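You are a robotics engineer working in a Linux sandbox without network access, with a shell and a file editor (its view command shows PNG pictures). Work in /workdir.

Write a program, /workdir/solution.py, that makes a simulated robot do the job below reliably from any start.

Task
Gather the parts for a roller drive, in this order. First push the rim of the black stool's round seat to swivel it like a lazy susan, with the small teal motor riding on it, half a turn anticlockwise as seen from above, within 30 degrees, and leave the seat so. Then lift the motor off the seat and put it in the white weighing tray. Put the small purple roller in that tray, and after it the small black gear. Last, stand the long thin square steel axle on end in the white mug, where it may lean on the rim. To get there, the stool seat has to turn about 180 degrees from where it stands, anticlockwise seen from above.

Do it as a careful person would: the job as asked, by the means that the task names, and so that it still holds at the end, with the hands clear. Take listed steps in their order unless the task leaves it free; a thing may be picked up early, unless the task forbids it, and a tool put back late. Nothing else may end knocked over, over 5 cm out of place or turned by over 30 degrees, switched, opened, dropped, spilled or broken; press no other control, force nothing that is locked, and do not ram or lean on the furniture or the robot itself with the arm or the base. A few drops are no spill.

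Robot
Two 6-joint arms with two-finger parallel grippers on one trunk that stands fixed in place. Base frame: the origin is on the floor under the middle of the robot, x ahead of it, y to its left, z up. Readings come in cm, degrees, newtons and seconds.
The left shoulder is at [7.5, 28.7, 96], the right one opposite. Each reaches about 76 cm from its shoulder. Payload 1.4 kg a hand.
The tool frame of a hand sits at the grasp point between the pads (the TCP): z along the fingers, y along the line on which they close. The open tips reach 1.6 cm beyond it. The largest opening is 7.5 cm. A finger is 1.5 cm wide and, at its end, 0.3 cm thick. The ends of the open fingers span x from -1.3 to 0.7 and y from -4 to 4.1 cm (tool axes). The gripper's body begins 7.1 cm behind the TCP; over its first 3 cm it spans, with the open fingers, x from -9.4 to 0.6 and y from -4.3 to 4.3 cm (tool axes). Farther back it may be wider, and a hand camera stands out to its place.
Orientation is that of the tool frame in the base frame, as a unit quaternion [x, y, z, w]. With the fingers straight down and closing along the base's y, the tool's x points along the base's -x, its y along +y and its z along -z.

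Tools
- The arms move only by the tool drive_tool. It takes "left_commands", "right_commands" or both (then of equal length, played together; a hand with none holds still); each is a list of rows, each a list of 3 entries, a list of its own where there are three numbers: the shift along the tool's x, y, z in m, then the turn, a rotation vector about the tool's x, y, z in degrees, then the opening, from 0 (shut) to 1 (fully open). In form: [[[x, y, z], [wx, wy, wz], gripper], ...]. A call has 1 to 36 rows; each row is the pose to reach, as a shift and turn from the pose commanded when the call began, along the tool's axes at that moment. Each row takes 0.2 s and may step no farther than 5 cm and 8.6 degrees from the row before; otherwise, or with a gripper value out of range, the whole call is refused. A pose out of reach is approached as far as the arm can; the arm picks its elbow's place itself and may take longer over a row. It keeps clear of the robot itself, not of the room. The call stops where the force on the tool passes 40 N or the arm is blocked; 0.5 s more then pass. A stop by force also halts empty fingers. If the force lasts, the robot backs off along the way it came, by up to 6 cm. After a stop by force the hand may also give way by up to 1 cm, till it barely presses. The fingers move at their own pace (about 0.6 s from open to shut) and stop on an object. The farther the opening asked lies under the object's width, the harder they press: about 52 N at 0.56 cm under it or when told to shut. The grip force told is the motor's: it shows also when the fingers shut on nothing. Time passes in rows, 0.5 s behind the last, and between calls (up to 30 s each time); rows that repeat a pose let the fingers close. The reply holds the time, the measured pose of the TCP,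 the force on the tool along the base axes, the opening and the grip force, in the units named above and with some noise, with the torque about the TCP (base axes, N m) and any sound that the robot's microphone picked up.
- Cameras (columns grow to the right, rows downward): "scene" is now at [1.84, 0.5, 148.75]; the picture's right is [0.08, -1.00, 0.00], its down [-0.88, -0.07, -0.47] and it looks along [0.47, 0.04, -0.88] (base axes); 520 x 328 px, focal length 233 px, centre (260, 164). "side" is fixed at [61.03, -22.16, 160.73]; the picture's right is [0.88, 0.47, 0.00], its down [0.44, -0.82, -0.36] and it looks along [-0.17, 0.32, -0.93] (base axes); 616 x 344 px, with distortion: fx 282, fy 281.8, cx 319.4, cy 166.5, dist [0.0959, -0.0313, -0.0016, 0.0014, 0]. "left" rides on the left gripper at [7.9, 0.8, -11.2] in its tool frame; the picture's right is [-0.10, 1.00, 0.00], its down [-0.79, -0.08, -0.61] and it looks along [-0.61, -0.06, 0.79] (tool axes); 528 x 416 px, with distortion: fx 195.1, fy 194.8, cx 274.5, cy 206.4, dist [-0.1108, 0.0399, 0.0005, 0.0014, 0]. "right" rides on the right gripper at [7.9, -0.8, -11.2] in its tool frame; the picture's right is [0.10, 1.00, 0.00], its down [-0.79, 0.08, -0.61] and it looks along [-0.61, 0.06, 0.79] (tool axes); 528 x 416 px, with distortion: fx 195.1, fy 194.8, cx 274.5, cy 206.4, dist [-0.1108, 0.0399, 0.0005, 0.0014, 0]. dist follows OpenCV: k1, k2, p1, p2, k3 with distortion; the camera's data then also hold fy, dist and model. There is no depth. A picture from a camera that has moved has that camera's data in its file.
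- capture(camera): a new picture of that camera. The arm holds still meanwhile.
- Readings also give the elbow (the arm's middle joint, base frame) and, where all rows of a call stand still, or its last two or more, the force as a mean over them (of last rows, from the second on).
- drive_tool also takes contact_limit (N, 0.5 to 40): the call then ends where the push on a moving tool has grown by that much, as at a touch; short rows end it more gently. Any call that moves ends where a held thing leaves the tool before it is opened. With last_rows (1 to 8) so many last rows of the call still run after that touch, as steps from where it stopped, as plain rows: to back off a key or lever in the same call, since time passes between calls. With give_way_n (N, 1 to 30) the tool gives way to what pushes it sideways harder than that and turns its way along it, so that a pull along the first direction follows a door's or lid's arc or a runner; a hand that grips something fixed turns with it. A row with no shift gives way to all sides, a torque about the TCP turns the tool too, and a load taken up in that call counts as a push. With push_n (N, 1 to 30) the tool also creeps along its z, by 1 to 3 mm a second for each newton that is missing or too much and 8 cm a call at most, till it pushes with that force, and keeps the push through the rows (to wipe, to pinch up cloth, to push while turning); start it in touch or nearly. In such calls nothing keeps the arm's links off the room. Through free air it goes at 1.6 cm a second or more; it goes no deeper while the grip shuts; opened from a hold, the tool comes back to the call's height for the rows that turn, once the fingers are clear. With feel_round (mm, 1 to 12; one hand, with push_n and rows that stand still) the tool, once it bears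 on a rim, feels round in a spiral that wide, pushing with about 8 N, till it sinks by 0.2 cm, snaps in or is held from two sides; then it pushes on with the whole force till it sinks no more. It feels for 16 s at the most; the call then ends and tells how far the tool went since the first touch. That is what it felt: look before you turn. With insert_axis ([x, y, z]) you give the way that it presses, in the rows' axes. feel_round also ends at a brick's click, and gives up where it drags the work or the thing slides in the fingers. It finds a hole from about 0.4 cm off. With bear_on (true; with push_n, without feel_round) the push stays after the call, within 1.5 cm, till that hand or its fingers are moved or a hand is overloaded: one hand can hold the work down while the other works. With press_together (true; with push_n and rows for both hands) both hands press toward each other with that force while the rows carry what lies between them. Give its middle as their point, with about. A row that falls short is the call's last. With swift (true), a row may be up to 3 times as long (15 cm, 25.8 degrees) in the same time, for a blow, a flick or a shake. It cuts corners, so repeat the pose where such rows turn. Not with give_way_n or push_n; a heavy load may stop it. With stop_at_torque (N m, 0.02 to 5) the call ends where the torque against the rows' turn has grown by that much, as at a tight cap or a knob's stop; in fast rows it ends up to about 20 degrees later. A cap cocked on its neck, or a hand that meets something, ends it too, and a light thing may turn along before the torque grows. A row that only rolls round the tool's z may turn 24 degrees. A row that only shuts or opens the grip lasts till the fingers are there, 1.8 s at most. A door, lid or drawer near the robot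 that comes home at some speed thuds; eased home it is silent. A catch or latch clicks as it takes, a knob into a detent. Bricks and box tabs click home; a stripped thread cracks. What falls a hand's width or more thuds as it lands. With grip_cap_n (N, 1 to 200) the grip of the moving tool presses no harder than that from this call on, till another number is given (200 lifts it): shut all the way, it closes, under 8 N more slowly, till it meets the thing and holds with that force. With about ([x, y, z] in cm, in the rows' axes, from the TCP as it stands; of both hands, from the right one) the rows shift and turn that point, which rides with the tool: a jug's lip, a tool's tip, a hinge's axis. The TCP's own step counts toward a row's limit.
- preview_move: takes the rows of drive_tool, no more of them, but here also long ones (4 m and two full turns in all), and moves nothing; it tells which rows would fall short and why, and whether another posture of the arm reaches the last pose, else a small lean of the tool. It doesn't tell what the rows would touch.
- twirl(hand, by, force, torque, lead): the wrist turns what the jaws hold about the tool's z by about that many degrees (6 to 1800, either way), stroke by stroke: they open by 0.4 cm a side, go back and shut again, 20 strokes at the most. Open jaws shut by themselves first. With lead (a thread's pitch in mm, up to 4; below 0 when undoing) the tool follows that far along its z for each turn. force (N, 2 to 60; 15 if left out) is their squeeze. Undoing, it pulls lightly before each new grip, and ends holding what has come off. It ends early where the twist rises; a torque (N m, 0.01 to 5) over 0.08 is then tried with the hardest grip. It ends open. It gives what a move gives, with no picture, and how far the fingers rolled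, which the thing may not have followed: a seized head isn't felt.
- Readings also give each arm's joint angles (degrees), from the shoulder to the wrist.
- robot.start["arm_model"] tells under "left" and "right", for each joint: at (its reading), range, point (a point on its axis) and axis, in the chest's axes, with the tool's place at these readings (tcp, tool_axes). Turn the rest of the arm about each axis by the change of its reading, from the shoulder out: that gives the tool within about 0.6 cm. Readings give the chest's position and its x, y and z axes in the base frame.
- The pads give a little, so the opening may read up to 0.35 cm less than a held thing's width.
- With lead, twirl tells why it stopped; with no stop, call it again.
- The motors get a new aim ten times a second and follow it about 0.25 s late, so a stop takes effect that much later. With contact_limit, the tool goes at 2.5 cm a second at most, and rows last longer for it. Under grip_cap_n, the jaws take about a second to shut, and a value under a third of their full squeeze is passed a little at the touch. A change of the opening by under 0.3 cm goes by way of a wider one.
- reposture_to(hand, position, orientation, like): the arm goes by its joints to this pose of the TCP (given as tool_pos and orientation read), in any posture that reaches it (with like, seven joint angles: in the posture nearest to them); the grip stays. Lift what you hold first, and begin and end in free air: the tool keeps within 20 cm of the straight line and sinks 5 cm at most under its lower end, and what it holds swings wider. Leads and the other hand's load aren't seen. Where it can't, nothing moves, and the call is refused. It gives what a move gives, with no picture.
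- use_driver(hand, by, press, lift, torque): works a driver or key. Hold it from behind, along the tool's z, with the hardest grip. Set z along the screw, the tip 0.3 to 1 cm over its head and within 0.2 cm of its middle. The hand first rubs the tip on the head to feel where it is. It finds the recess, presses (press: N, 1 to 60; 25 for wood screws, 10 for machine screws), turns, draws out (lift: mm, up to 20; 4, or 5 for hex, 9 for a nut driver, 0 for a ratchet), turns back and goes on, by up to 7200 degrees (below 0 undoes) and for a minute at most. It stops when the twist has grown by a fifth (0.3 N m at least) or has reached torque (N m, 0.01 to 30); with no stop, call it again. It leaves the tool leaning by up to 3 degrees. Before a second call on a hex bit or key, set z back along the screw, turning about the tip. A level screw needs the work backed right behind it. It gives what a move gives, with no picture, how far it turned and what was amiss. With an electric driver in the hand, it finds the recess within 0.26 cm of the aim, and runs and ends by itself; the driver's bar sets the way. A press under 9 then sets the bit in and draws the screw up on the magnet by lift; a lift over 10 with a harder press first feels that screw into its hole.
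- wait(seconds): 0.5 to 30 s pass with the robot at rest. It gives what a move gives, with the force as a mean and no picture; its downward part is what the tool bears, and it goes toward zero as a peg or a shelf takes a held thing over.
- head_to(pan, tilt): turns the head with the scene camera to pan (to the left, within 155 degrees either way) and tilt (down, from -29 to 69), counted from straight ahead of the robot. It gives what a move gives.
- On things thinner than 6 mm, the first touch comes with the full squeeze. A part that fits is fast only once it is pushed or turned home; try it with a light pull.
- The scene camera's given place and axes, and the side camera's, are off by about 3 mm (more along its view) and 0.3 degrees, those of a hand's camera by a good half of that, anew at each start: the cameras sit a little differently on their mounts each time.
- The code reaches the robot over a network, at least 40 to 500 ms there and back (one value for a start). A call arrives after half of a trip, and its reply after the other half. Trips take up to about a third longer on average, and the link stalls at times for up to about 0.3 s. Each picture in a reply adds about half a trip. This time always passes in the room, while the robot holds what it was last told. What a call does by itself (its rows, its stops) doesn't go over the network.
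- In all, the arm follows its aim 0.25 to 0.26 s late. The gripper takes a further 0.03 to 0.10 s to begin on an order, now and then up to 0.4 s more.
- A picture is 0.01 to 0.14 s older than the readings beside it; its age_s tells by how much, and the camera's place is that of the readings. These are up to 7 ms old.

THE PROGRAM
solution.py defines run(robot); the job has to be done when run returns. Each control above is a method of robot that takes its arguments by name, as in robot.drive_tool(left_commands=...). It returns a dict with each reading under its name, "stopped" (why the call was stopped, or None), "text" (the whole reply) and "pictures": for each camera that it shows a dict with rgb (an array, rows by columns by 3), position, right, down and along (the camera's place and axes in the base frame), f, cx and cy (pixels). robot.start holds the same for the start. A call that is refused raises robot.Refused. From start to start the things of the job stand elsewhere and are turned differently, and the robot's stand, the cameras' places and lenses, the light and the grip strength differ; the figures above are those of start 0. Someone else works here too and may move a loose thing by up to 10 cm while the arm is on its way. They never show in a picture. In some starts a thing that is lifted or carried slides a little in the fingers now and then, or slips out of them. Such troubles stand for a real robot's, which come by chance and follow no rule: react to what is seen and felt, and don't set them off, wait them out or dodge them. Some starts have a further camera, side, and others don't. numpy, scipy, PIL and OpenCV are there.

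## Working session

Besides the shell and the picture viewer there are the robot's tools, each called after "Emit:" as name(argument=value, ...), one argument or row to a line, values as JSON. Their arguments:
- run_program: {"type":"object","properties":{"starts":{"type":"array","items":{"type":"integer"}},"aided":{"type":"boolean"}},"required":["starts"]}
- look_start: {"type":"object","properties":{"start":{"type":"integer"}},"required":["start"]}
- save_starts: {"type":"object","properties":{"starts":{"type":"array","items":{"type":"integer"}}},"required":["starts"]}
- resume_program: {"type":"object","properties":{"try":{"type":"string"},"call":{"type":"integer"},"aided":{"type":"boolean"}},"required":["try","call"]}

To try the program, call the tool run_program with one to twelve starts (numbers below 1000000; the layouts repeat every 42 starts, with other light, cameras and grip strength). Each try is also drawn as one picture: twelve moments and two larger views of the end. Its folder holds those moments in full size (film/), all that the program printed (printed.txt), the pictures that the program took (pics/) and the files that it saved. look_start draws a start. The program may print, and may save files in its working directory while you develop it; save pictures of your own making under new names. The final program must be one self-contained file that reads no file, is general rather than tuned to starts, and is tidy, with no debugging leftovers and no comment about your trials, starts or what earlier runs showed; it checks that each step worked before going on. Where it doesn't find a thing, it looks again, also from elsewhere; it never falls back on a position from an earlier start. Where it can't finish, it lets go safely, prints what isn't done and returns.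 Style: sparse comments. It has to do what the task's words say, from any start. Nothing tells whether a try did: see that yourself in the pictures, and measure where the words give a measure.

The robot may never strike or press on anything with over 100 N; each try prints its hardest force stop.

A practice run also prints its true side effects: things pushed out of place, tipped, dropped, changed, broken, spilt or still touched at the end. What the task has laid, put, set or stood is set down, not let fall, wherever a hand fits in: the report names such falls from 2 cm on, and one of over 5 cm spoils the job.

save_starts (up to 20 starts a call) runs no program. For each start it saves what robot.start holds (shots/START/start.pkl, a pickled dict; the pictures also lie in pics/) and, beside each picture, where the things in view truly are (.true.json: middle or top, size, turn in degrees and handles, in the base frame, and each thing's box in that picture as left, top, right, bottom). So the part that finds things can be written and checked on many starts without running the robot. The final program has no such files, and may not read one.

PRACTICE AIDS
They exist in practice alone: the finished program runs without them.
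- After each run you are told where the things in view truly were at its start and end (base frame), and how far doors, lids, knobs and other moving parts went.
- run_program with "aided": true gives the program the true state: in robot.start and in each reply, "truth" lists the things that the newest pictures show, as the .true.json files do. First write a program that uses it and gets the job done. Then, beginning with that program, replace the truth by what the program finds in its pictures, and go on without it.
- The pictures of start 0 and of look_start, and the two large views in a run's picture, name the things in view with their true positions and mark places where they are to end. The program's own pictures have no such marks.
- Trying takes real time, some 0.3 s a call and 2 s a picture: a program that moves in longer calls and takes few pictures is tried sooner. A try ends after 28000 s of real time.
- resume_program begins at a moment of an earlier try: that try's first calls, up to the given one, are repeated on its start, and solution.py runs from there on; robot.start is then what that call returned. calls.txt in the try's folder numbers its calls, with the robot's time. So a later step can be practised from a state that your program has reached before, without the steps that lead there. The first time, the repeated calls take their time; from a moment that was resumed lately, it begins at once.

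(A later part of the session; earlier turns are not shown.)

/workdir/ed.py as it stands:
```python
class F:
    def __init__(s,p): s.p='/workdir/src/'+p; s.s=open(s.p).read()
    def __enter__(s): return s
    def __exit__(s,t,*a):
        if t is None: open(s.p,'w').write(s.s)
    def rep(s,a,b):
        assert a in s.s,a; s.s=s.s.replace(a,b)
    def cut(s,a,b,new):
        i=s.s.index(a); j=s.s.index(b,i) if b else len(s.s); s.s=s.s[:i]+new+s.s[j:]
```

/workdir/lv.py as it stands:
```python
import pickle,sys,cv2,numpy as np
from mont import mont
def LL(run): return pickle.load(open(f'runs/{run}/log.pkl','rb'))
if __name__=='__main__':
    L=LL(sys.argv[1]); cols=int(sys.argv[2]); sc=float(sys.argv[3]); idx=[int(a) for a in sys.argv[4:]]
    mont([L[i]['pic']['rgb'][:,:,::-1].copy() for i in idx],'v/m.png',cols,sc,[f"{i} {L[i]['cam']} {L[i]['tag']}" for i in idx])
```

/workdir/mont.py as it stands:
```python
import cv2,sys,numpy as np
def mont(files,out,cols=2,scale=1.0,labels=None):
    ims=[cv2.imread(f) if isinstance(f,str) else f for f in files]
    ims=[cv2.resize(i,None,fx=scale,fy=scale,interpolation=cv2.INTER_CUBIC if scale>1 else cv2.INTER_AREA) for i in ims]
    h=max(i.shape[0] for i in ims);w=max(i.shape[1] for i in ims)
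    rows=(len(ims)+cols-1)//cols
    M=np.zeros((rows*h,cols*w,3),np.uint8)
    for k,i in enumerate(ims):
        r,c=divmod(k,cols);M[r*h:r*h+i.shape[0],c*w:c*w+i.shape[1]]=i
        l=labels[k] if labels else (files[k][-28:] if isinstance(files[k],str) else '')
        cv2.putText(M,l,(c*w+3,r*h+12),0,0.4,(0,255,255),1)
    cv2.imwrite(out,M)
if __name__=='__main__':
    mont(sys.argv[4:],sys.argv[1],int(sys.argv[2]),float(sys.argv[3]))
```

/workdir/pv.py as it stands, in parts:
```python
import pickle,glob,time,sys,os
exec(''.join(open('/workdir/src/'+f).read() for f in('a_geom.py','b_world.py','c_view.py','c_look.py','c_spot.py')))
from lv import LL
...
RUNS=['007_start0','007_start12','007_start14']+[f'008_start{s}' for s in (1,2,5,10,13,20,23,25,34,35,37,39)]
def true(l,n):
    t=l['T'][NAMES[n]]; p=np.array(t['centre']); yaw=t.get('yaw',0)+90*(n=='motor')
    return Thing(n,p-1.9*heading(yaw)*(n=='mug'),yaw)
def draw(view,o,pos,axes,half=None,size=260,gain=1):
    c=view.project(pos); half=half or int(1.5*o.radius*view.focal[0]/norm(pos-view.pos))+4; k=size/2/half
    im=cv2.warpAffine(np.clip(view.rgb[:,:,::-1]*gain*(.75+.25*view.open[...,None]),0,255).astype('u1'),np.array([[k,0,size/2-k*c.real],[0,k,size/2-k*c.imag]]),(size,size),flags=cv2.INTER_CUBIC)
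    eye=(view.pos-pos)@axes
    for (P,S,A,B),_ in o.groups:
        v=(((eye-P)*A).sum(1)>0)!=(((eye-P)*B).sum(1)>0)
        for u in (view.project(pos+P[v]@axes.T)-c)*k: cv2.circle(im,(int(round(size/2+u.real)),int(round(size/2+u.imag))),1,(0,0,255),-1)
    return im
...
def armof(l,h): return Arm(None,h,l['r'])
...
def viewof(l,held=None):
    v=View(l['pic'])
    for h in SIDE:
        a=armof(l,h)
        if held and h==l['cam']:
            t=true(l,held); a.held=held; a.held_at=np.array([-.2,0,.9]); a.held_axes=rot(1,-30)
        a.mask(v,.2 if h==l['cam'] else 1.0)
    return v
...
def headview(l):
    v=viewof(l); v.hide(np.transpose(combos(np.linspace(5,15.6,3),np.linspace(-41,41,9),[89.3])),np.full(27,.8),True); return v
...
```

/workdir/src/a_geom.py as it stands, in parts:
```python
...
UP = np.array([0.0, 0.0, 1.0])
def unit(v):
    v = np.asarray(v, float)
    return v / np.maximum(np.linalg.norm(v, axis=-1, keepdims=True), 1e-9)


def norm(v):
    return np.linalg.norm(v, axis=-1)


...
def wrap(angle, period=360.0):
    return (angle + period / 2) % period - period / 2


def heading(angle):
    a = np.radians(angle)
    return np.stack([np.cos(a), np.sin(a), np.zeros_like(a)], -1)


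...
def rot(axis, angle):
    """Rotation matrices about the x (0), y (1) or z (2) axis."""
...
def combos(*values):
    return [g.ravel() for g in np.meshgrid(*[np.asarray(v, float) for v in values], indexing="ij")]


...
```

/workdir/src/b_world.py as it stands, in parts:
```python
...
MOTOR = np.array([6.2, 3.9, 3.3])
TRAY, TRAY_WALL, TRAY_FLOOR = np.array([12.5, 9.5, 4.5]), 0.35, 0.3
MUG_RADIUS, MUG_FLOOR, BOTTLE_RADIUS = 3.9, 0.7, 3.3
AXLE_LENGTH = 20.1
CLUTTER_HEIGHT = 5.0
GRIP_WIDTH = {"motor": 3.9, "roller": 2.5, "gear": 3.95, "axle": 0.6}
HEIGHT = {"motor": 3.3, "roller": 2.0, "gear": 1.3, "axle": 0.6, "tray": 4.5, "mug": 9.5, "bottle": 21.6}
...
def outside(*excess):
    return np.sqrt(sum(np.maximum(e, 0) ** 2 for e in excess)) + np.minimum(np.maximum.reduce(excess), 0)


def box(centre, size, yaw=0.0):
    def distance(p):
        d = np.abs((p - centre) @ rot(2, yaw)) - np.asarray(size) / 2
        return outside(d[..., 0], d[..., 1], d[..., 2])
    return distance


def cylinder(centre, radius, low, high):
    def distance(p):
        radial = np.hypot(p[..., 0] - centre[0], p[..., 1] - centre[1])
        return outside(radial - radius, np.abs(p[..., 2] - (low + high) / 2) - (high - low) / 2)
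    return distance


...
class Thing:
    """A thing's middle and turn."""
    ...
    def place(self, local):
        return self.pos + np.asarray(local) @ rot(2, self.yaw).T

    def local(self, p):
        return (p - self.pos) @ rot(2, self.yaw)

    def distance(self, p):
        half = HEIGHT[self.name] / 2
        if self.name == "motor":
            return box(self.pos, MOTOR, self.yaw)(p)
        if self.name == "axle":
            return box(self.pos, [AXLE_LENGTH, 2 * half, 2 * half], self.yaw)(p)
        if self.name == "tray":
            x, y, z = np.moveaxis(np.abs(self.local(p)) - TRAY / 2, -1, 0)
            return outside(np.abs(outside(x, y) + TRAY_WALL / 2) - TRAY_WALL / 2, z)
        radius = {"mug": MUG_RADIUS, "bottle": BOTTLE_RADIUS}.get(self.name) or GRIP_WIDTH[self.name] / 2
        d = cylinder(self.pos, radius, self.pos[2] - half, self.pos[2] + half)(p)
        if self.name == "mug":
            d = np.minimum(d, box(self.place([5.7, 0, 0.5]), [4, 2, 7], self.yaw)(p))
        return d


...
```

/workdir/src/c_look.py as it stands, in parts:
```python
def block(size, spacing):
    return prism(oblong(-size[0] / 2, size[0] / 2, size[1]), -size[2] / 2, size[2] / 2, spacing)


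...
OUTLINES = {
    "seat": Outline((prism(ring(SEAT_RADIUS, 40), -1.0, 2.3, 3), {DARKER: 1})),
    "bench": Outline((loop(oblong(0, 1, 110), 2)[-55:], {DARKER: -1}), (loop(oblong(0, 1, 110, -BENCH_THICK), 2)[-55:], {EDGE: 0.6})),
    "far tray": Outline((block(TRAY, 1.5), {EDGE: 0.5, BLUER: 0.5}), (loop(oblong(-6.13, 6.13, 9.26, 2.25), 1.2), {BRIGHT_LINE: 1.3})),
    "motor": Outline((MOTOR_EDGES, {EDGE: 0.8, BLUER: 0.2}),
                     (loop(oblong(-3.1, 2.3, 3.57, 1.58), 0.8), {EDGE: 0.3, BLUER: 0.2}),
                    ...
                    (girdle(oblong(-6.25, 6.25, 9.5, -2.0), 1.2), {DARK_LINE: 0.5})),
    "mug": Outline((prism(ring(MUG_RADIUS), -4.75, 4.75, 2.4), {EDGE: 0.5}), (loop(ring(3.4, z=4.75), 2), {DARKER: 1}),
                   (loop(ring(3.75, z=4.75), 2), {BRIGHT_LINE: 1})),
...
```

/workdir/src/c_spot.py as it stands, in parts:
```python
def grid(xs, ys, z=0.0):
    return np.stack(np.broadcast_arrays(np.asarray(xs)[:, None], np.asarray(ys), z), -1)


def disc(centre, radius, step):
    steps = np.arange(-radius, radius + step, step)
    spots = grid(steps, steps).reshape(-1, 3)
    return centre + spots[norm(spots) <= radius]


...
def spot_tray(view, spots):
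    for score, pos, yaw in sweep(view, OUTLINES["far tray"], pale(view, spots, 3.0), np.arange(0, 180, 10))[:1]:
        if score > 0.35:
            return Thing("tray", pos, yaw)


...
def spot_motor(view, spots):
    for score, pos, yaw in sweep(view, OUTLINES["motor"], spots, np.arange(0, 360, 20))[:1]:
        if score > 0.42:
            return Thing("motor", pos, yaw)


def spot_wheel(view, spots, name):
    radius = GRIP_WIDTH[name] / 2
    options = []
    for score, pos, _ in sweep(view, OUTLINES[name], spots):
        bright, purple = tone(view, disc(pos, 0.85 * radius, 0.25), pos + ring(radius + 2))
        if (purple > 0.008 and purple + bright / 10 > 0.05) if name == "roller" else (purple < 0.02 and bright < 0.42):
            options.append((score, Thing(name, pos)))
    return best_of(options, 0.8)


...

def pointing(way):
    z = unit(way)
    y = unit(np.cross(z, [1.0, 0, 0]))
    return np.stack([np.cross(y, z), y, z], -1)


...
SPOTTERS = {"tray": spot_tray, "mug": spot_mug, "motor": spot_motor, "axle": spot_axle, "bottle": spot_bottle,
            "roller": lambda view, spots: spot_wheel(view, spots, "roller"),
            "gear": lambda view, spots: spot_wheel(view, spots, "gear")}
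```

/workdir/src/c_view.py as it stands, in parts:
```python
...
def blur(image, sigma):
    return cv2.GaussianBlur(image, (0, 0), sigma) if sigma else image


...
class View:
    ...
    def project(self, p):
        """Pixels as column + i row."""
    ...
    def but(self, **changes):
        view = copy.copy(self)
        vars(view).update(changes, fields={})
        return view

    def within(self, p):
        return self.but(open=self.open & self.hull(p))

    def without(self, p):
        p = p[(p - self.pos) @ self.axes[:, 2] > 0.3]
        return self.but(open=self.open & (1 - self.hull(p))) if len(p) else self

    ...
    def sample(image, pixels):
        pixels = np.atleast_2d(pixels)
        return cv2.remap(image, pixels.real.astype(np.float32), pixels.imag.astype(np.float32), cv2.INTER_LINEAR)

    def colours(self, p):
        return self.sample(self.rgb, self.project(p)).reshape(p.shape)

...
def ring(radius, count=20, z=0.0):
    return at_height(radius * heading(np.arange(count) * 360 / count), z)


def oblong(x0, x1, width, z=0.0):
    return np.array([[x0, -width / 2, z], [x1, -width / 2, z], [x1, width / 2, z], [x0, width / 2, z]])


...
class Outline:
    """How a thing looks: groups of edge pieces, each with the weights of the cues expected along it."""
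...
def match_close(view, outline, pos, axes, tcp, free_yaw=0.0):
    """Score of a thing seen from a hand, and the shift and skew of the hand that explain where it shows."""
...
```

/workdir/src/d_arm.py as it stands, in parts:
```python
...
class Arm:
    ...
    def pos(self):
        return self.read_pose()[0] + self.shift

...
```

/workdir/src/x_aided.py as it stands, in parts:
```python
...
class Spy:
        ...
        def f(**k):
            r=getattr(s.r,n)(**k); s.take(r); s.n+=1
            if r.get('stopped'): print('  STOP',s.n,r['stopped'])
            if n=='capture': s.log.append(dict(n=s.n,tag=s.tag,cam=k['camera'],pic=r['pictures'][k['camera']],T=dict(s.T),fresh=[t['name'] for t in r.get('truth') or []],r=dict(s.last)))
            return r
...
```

```bash
cd /workdir && python3 - <<'E'
from ed import F
with F('b_world.py') as f:
    f.rep('''    def distance(self, p):
        half''','''    def corners(self, spare=0.0):
        if self.name in OBLONGS:
            flat = np.transpose(combos([-1, 1], [-1, 1], [0])) * (np.array(OBLONGS[self.name]) / 2 + spare)
        else:
            flat = heading(np.arange(0.0, 360, 30)) * (RADIUS[self.name] + spare)
        return self.place(np.vstack([flat + k * (HEIGHT[self.name] / 2 + spare) * UP for k in (-1, 1)]))

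    def distance(self, p):
        half''')
    f.cut('''        if self.name == "motor":
            return box''','''        if self.name == "mug":''','''        if self.name == "tray":
            x, y, z = np.moveaxis(np.abs(self.local(p)) - TRAY / 2, -1, 0)
            return outside(np.abs(outside(x, y) + TRAY_WALL / 2) - TRAY_WALL / 2, z)
        if self.name in OBLONGS:
            return box(self.pos, OBLONGS[self.name], self.yaw)(p)
        d = cylinder(self.pos, RADIUS[self.name], self.pos[2] - half, self.pos[2] + half)(p)
''')
    f.rep('''MUG_RADIUS, MUG_FLOOR, BOTTLE_RADIUS = 3.9, 0.7, 3.3
AXLE_LENGTH = 20.1
''','''MUG_FLOOR = 0.7
AXLE_LENGTH = 20.1
OBLONGS = {"motor": MOTOR, "tray": TRAY, "axle": [AXLE_LENGTH, 0.6, 0.6]}
RADIUS = {"roller": 1.25, "gear": 2.0, "mug": 3.9, "bottle": 3.3}
''')
with F('c_look.py') as f: f.rep('MUG_RADIUS','RADIUS["mug"]')
with F('c_spot.py') as f:
    f.rep('radius = GRIP_WIDTH[name] / 2','radius = RADIUS[name]')
    f.rep('def pointing','''def spot_in_tray(view, tray, name, others):
    """A part on the tray's floor by its outline, else as a dark patch that the other parts do not explain."""
    view = view.within(tray.place(oblong(-5.8, 5.8, 8.6, TRAY[2] / 2)))
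    for thing in others:
        view = view.without(thing.corners(0.15))
    room, z = TRAY[:2] / 2 - GRIP_WIDTH[name] / 2, TRAY_FLOOR + (HEIGHT[name] - TRAY[2]) / 2
    spots = tray.place(grid(*(np.arange(-r, r, 0.3) for r in room), z).reshape(-1, 3))
    dark = view.rgb.mean(2) < 0.45 * np.percentile(view.colours(tray.pos + ring(9)).mean(1), 70)
    dark, light = (patch.astype(np.float32) * view.open for patch in (dark, ~dark))
    body = view.project(spots[:, None] + disc(HEIGHT[name] / 4 * UP, GRIP_WIDTH[name] / 2, 0.4))
    fill = view.sample(dark, body).mean(1) - 0.4 * view.sample(light, body).mean(1)
    if fill.max() < 0.12:
        return None
    likely = spots[fill > 0.5 * fill.max()]
    print("    in tray", name, round(fill.max(), 2))  # DEBUG
    return SPOTTERS[name](view, spots if name == "motor" else likely) or (None if name == "motor" else Thing(name, spots[np.argmax(fill)]))


def pointing''')
E
cat > t13.py <<'E'
from pv import *
import pv,io,contextlib
PARTS=('motor','roller','gear')
last=[]
osw=pv.sweep
def sw(*a,**k):
    m=osw(*a,**k); last[:]=m; return m
pv.sweep=sw
ims=[];lab=[]
for r in RUNS:
    L=LL(r); o=r[4:]
    for i,l in enumerate(L):
        if l['cam']=='scene' and l['tag'].startswith('find') and any(x['tag']=='released '+l['tag'][5:] for x in L[i-2:i]):
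            n=l['tag'][5:]; v=headview(l); T=true(l,'tray'); t=spot_tray(v,disc(T.pos,12,.7)); o+=f' || tray {last[0][0]:.2f}'
            if not t: o+=' NONE'; continue
            o+=f' {norm(t.pos-T.pos):.1f} y{wrap(t.yaw-T.yaw,180):.0f}'; got=[]
            for m in PARTS:
                b=io.StringIO(); last[:]=[]
                with contextlib.redirect_stdout(b): f=spot_in_tray(v,t,m,got)
                P=true(l,m); there=norm(P.pos-T.pos)<7
                o+=f' {m[0]}'+('' if there else '(no)')+(' -' if f is None else f' {b.getvalue().split()[-1][:4]}/{last[0][0] if last else 0:.2f} e{norm((f.pos-t.pos-P.pos+T.pos)[:2]):.1f}'+(f' y{wrap(f.yaw-P.yaw):.0f}' if m=='motor' else ''))
                if there: got.append(f or Thing(m,P.pos+t.pos-T.pos,P.yaw))
                else: break
            if n=='gear': ims.append(draw(v,Outline((block([.1,.1,.1],1),{})),t.pos,np.eye(3),half=24,size=240)); lab.append(r)
    print(o)
mont(ims,'v/m.png',5,1,lab)
E
python3 t13.py
```

```text
start0 || tray 0.55 0.1 y-1 m 0.4/0.54 e0.3 y-1 r(no) - || tray 0.52 0.1 y0 m 0.38/0.54 e0.2 y1 r - g(no) - || tray 0.52 0.1 y-1 m 0.86/0.44 e1.0 y171 r 1.0/0.69 e7.4 g -
start12 || tray 0.56 1.0 y-0 m 0.83/0.50 e0.3 y2 r(no) - || tray 0.62 1.1 y1 m 0.79/0.47 e0.2 y-0 r 0.45/0.62 e0.4 g(no) - || tray 0.58 1.0 y-0 m 0.85/0.47 e0.4 y-2 r 0.63/0.55 e1.7 g 0.12/0.00 e4.4
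start14 || tray 0.48 1.8 y3 m - r(no) - || tray 0.45 1.8 y0 m - r 0.3/0.61 e1.2 g(no) - || tray 0.47 1.7 y0 m - r 0.99/0.68 e2.8 g 0.17/0.00 e0.3
start1 || tray 0.60 0.6 y0 m 0.71/0.57 e0.1 y1 r(no) - || tray 0.59 0.5 y0 m 0.7/0.57 e0.1 y-1 r 0.21/0.43 e0.6 g(no) - || tray 0.51 0.5 y1 m 0.7/0.57 e0.1 y-4 r 0.24/0.53 e0.7 g -
start2 || tray 0.56 0.3 y-1 m 0.3/0.51 e0.2 y4 r(no) 0.15/0.56 e15.7 || tray 0.54 0.4 y-1 m 0.23/0.52 e0.1 y-12 r 0.3/0.67 e0.1 g(no) - || tray 0.56 0.4 y-2 m 0.96/0.52 e0.3 y1 r 1.0/0.67 e3.4 g 0.29/0.73 e0.7
start5 || tray 0.51 0.5 y1 m 0.56/0.55 e0.2 y-2 r(no) - || tray 0.49 0.5 y-1 m 0.66/0.57 e0.8 y-179 r 0.23/0.36 e0.7 g(no) - || tray 0.49 0.5 y0 m 0.78/0.56 e0.2 y-1 r 1.0/0.76 e3.7 g -
start10 || tray 0.49 0.1 y-1 m 0.34/0.52 e0.2 y178 r(no) - || tray 0.56 0.5 y-1 m 0.31/0.51 e0.6 y179 r 0.29/0.52 e1.1 g(no) - || tray 0.51 0.4 y-0 m 0.8/0.48 e0.3 y-0 r 0.8/0.67 e5.1 g -
start13 || tray 0.58 0.6 y1 m(no) -
start20 || tray 0.64 0.4 y-0 m 0.81/0.52 e0.4 y-3 r(no) - || tray 0.61 0.3 y0 m 0.69/0.53 e0.2 y-2 r 0.36/0.55 e0.3 g(no) - || tray 0.63 0.4 y0 m 0.68/0.57 e0.6 y179 r 0.88/0.80 e6.1 g 0.16/0.40 e6.6
start23 || tray 0.52 0.4 y-1 m 0.84/0.51 e0.5 y1 r(no) - || tray 0.55 0.3 y1 m 0.94/0.54 e0.3 y-3 r 0.4/0.70 e0.5 g(no) - || tray 0.49 0.2 y1 m 0.96/0.50 e0.5 y170 r 0.52/0.69 e0.2 g 0.14/0.00 e1.7
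start25 || tray 0.49 0.2 y0 m 0.58/0.61 e0.2 y4 r(no) - || tray 0.50 0.1 y-1 m 0.55/0.60 e0.2 y-1 r 0.14/0.55 e0.6 g(no) - || tray 0.50 0.2 y0 m 0.94/0.52 e0.2 y1 r 0.83/0.65 e4.5 g 0.26/0.55 e2.4
start34 || tray 0.48 0.7 y0 m 0.38/0.49 e0.5 y1 r(no) - || tray 0.47 0.8 y-0 m 0.53/0.44 e1.1 y93 r 0.65/0.66 e0.9 g(no) - || tray 0.44 0.6 y-1 m 0.57/0.51 e0.5 y7 r 0.83/0.54 e2.8 g 0.26/0.00 e3.8
start35 || tray 0.50 0.7 y0 m 0.23/0.54 e0.4 y-177 r(no) - || tray 0.49 0.7 y-1 m 0.17/0.55 e0.4 y-173 r - g(no) - || tray 0.55 0.7 y0 m 0.71/0.49 e0.6 y-179 r 0.99/0.62 e8.0 g -
start37 || tray 0.47 0.5 y-1 m 0.32/0.45 e0.2 y-4 r(no) - || tray 0.45 0.8 y1 m - r 0.23/0.55 e0.7 g(no) - || tray 0.49 0.6 y-0 m 0.93/0.43 e0.7 y-85 r 1.0/0.69 e3.4 g -
start39 || tray 0.53 0.7 y-0 m 0.83/0.58 e0.4 y1 r(no) - || tray 0.50 0.7 y3 m 0.84/0.53 e0.5 y1 r - g(no) - || tray 0.52 0.6 y-0 m 0.84/0.50 e0.5 y2 r 1.0/0.73 e3.9 g -
```

View /workdir/v/m.png

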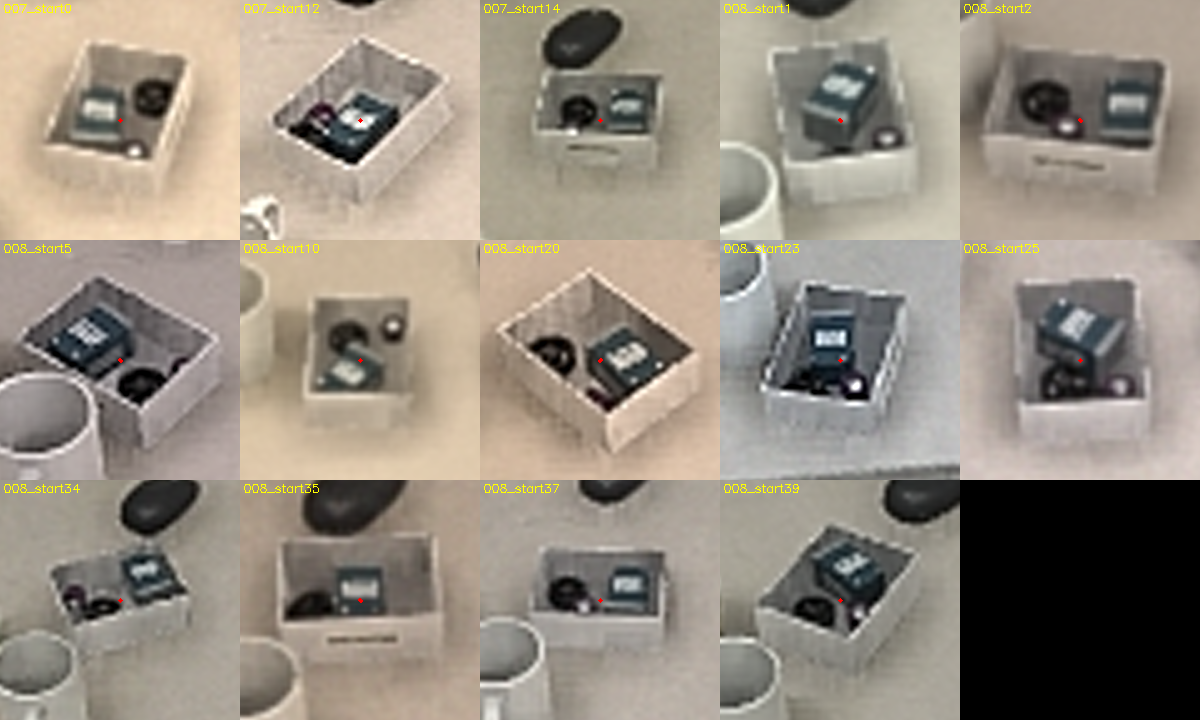

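```bash
cd /workdir && cat > t14.py <<'E'
from pv import *
import pv,io,contextlib
PARTS=('motor','roller','gear')
last=[]
osw=pv.sweep
def sw(*a,**k):
    m=osw(*a,**k); last[:]=m; return m
pv.sweep=sw
def fix(v,tcp,sh,sk): return v.but(pos=tcp+sh+sk@(v.pos-tcp),axes=sk@v.axes)
ims=[];lab=[]
for r in RUNS:
    for l in LL(r):
        if l['tag']=='into tray':
            v=viewof(l); t=true(l,'tray'); tcp=armof(l,l['cam']).pos; s,sh,sk=match_close(v,OUTLINES['tray'],t.pos,rot(2,t.yaw),tcp); v=fix(v,tcp,sh,sk)
            o=f"{r[4:]} {l['cam'][0]} d{norm(v.pos-t.pos):.0f} el{np.degrees(np.arcsin(unit(v.pos-t.pos)[2])):.0f} {s:.2f}"; got=[]
            for m in PARTS:
                b=io.StringIO(); last[:]=[]
                with contextlib.redirect_stdout(b): f=spot_in_tray(v,t,m,got)
                P=true(l,m)
                o+=f' | {m[0]}'+(' -' if f is None else f' {b.getvalue().split()[-1][:4]}/{last[0][0] if last else 0:.2f} e{norm((f.pos-P.pos)[:2]):.1f}'+(f' y{wrap(f.yaw-P.yaw):.0f}' if m=='motor' else ''))
                got.append(f or P)
            print(o)
            ims.append(draw(v,Outline((block([.1,.1,.1],1),{})),t.pos,np.eye(3),half=int(9.5*195/norm(t.pos-v.pos)),size=240)); lab.append(r+l['cam'])
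mont(ims,'v/m.png',8,1,lab)
E
python3 t14.py
```

```text
start1 l d31 el70 0.76 | m 0.92/0.73 e0.1 y-0 | r 1.0/0.77 e4.4 | g 0.81/0.51 e3.3
start1 r d28 el51 0.81 | m 0.67/0.74 e0.1 y1 | r 0.77/0.84 e0.3 | g 0.5/0.60 e0.6
start2 l d24 el73 0.85 | m 1.0/0.70 e0.1 y1 | r 1.0/0.94 e0.2 | g 1.0/0.93 e0.0
start2 r d27 el55 0.74 | m 0.99/0.72 e0.1 y-0 | r 1.0/0.53 e3.9 | g 0.39/0.45 e3.5
start5 l d31 el69 0.78 | m 1.0/0.72 e0.1 y1 | r 1.0/0.81 e0.2 | g 1.0/0.93 e0.1
start5 r d32 el49 0.77 | m 0.9/0.75 e0.1 y-1 | r 1.0/0.44 e4.1 | g 0.23/0.55 e1.7
start10 l d24 el81 0.87 | m 0.93/0.77 e0.1 y1 | r 1.0/0.94 e0.2 | g 1.0/0.87 e0.1
start10 r d26 el64 0.84 | m 0.96/0.70 e0.1 y1 | r 1.0/0.87 e0.2 | g 0.96/0.90 e0.0
start20 l d26 el67 0.77 | m 0.96/0.72 e0.1 y0 | r 1.0/0.47 e6.2 | g 0.62/0.64 e8.1
start20 r d25 el61 0.78 | m 1.0/0.64 e0.2 y0 | r 1.0/0.60 e5.0 | g 0.72/0.52 e6.9
start23 l d24 el74 0.84 | m 0.99/0.71 e0.1 y-0 | r 1.0/0.75 e2.3 | g 0.99/0.50 e0.7
start23 r d25 el74 0.86 | m 1.0/0.68 e0.1 y0 | r 1.0/0.68 e2.3 | g 0.99/0.56 e0.4
start25 l d25 el77 0.82 | m 0.99/0.72 e0.1 y0 | r 1.0/0.68 e5.2 | g 0.65/0.75 e4.2
start25 r d25 el73 0.83 | m 0.99/0.72 e0.1 y1 | r 1.0/0.56 e5.2 | g 0.81/0.41 e4.2
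start34 l d41 el35 0.54 | m 0.53/0.61 e0.2 y1 | r 0.77/0.75 e2.2 | g 0.25/0.00 e3.7
start34 r d24 el74 0.81 | m 0.98/0.68 e0.1 y0 | r 1.0/0.52 e3.8 | g 0.8/0.72 e3.0
start35 l d33 el62 0.77 | m 1.0/0.68 e0.2 y-0 | r 1.0/0.45 e8.1 | g 0.67/0.69 e0.7
start35 r d33 el42 0.61 | m 0.87/0.66 e0.2 y2 | r 1.0/0.44 e8.4 | g 0.19/0.39 e1.3
start37 l d31 el68 0.78 | m 1.0/0.66 e0.1 y1 | r 1.0/0.52 e3.4 | g 0.48/0.67 e0.6
start37 r d29 el46 0.76 | m 0.97/0.75 e0.1 y1 | r 1.0/0.55 e2.7 | g 0.38/0.53 e0.5
start39 l d43 el34 0.63 | m 0.93/0.55 e0.2 y-3 | r 1.0/0.49 e3.6 | g 0.13/0.00 e0.7
start39 r d26 el65 0.82 | m 0.95/0.72 e0.1 y1 | r 1.0/0.84 e0.2 | g 1.0/0.96 e0.1
```

View /workdir/v/m.png

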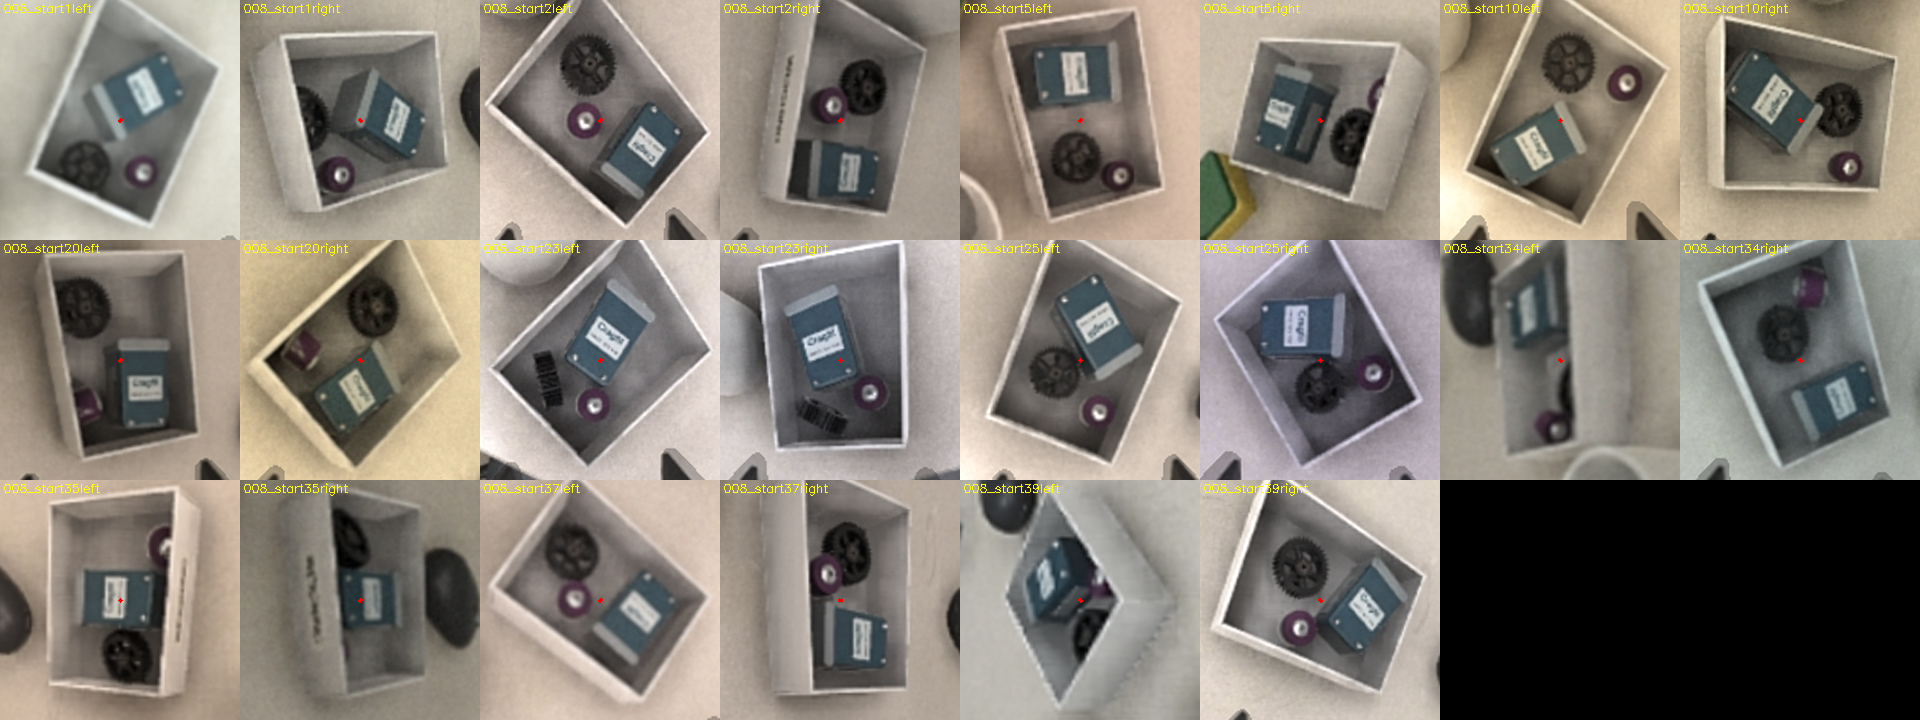

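```bash
cd /workdir && python3 - <<'E'
from ed import F
with F('c_spot.py') as f:
    f.cut('def spot_in_tray','def pointing','''def spot_in_tray(view, tray, name, others):
    """A part in the tray by its colour, however it lies."""
    view = view.within(tray.place(oblong(-5.9, 5.9, 8.8, TRAY[2] / 2)))
    for thing in others:
        view = view.without(thing.corners(0.1))
    if not view.open.any():
        return None
    red, green, blue = np.moveaxis(blur(view.rgb, 1) / np.percentile(view.rgb[view.open > 0], 65, axis=0), 2, 0)
    grey = (red + green + blue) / 3
    purple, teal = (red + blue) / 2 - green > 0.1 * (grey + 0.3), (green + blue) / 2 - red > 0.1 * (grey + 0.3)
    patch = {"motor": teal & ~purple, "roller": purple, "gear": (grey < 0.45) & ~purple & ~teal}[name]
    room, z = TRAY[:2] / 2 - GRIP_WIDTH[name] / 2, TRAY_FLOOR + (HEIGHT[name] - TRAY[2]) / 2
    spots = tray.place(grid(*(np.arange(-r, r, 0.3) for r in room), z).reshape(-1, 3))
    body = view.project(spots[:, None] + disc(0 * UP, GRIP_WIDTH[name] / 2, 0.25))
    fill = view.sample(((1.3 * patch - 0.3) * view.open).astype(np.float32), body).mean(1)
    print("    in tray", name, round(fill.max(), 2))  # DEBUG
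    if fill.max() > 0.1:
        return (name == "motor" and spot_motor(view, spots)) or Thing(name, spots[fill > 0.9 * fill.max()].mean(0))


''')
E
python3 t14.py
```

```text
start1 l d31 el70 0.76 | m 0.49/0.73 e0.1 y-0 | r 0.3/0.00 e0.3 | g 0.63/0.00 e0.1
start1 r d28 el51 0.81 | m 0.53/0.74 e0.1 y1 | r 0.45/0.00 e0.7 | g 0.39/0.00 e0.7
start2 l d24 el73 0.85 | m 0.51/0.70 e0.1 y1 | r 0.54/0.00 e0.3 | g 0.67/0.00 e0.1
start2 r d27 el55 0.74 | m 0.45/0.71 e0.1 y0 | r 0.57/0.00 e0.7 | g 0.85/0.00 e0.2
start5 l d31 el69 0.78 | m 0.52/0.72 e0.1 y1 | r - | g 0.74/0.00 e0.1
start5 r d32 el49 0.77 | m 0.63/0.75 e0.1 y-1 | r - | g 0.73/0.00 e0.4
start10 l d24 el81 0.87 | m 0.54/0.77 e0.1 y1 | r 0.45/0.00 e0.3 | g 0.39/0.00 e0.2
start10 r d26 el64 0.84 | m 0.5/0.70 e0.1 y0 | r 0.47/0.00 e0.5 | g 0.87/0.00 e0.2
start20 l d26 el67 0.77 | m 0.53/0.72 e0.1 y0 | r 0.5/0.00 e0.2 | g 0.83/0.00 e0.2
start20 r d25 el61 0.78 | m 0.49/0.65 e0.1 y-0 | r 0.33/0.00 e0.3 | g 0.92/0.00 e0.2
start23 l d24 el74 0.84 | m 0.57/0.71 e0.1 y-0 | r 0.52/0.00 e0.3 | g 0.34/0.00 e0.4
start23 r d25 el74 0.86 | m 0.61/0.68 e0.1 y0 | r 0.39/0.00 e0.2 | g 0.37/0.00 e0.5
start25 l d25 el77 0.82 | m 0.52/0.72 e0.1 y0 | r 0.54/0.00 e0.3 | g 0.17/0.00 e0.3
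start25 r d25 el73 0.83 | m 0.53/0.72 e0.1 y1 | r 0.46/0.00 e0.3 | g 0.73/0.00 e0.2
start34 l d41 el35 0.54 | m 0.45/0.60 e0.1 y-1 | r 0.41/0.00 e1.0 | g 0.15/0.00 e0.6
start34 r d24 el74 0.81 | m 0.49/0.68 e0.1 y0 | r 0.59/0.00 e0.1 | g 0.66/0.00 e0.1
start35 l d33 el62 0.77 | m 0.6/0.67 e0.2 y-0 | r 0.15/0.00 e0.1 | g 1.0/0.00 e0.1
start35 r d33 el42 0.61 | m 0.64/0.65 e0.2 y2 | r - | g 0.78/0.00 e1.3
start37 l d31 el68 0.78 | m 0.48/0.66 e0.1 y1 | r 0.45/0.00 e0.4 | g 0.67/0.00 e0.2
start37 r d29 el46 0.76 | m 0.52/0.75 e0.1 y1 | r 0.55/0.00 e0.9 | g 0.73/0.00 e0.5
start39 l d43 el34 0.63 | m 0.92/0.54 e0.2 y-1 | r - | g 0.61/0.00 e1.1
start39 r d26 el65 0.82 | m 0.59/0.72 e0.1 y1 | r 0.51/0.00 e0.3 | g 0.56/0.00 e0.0
```

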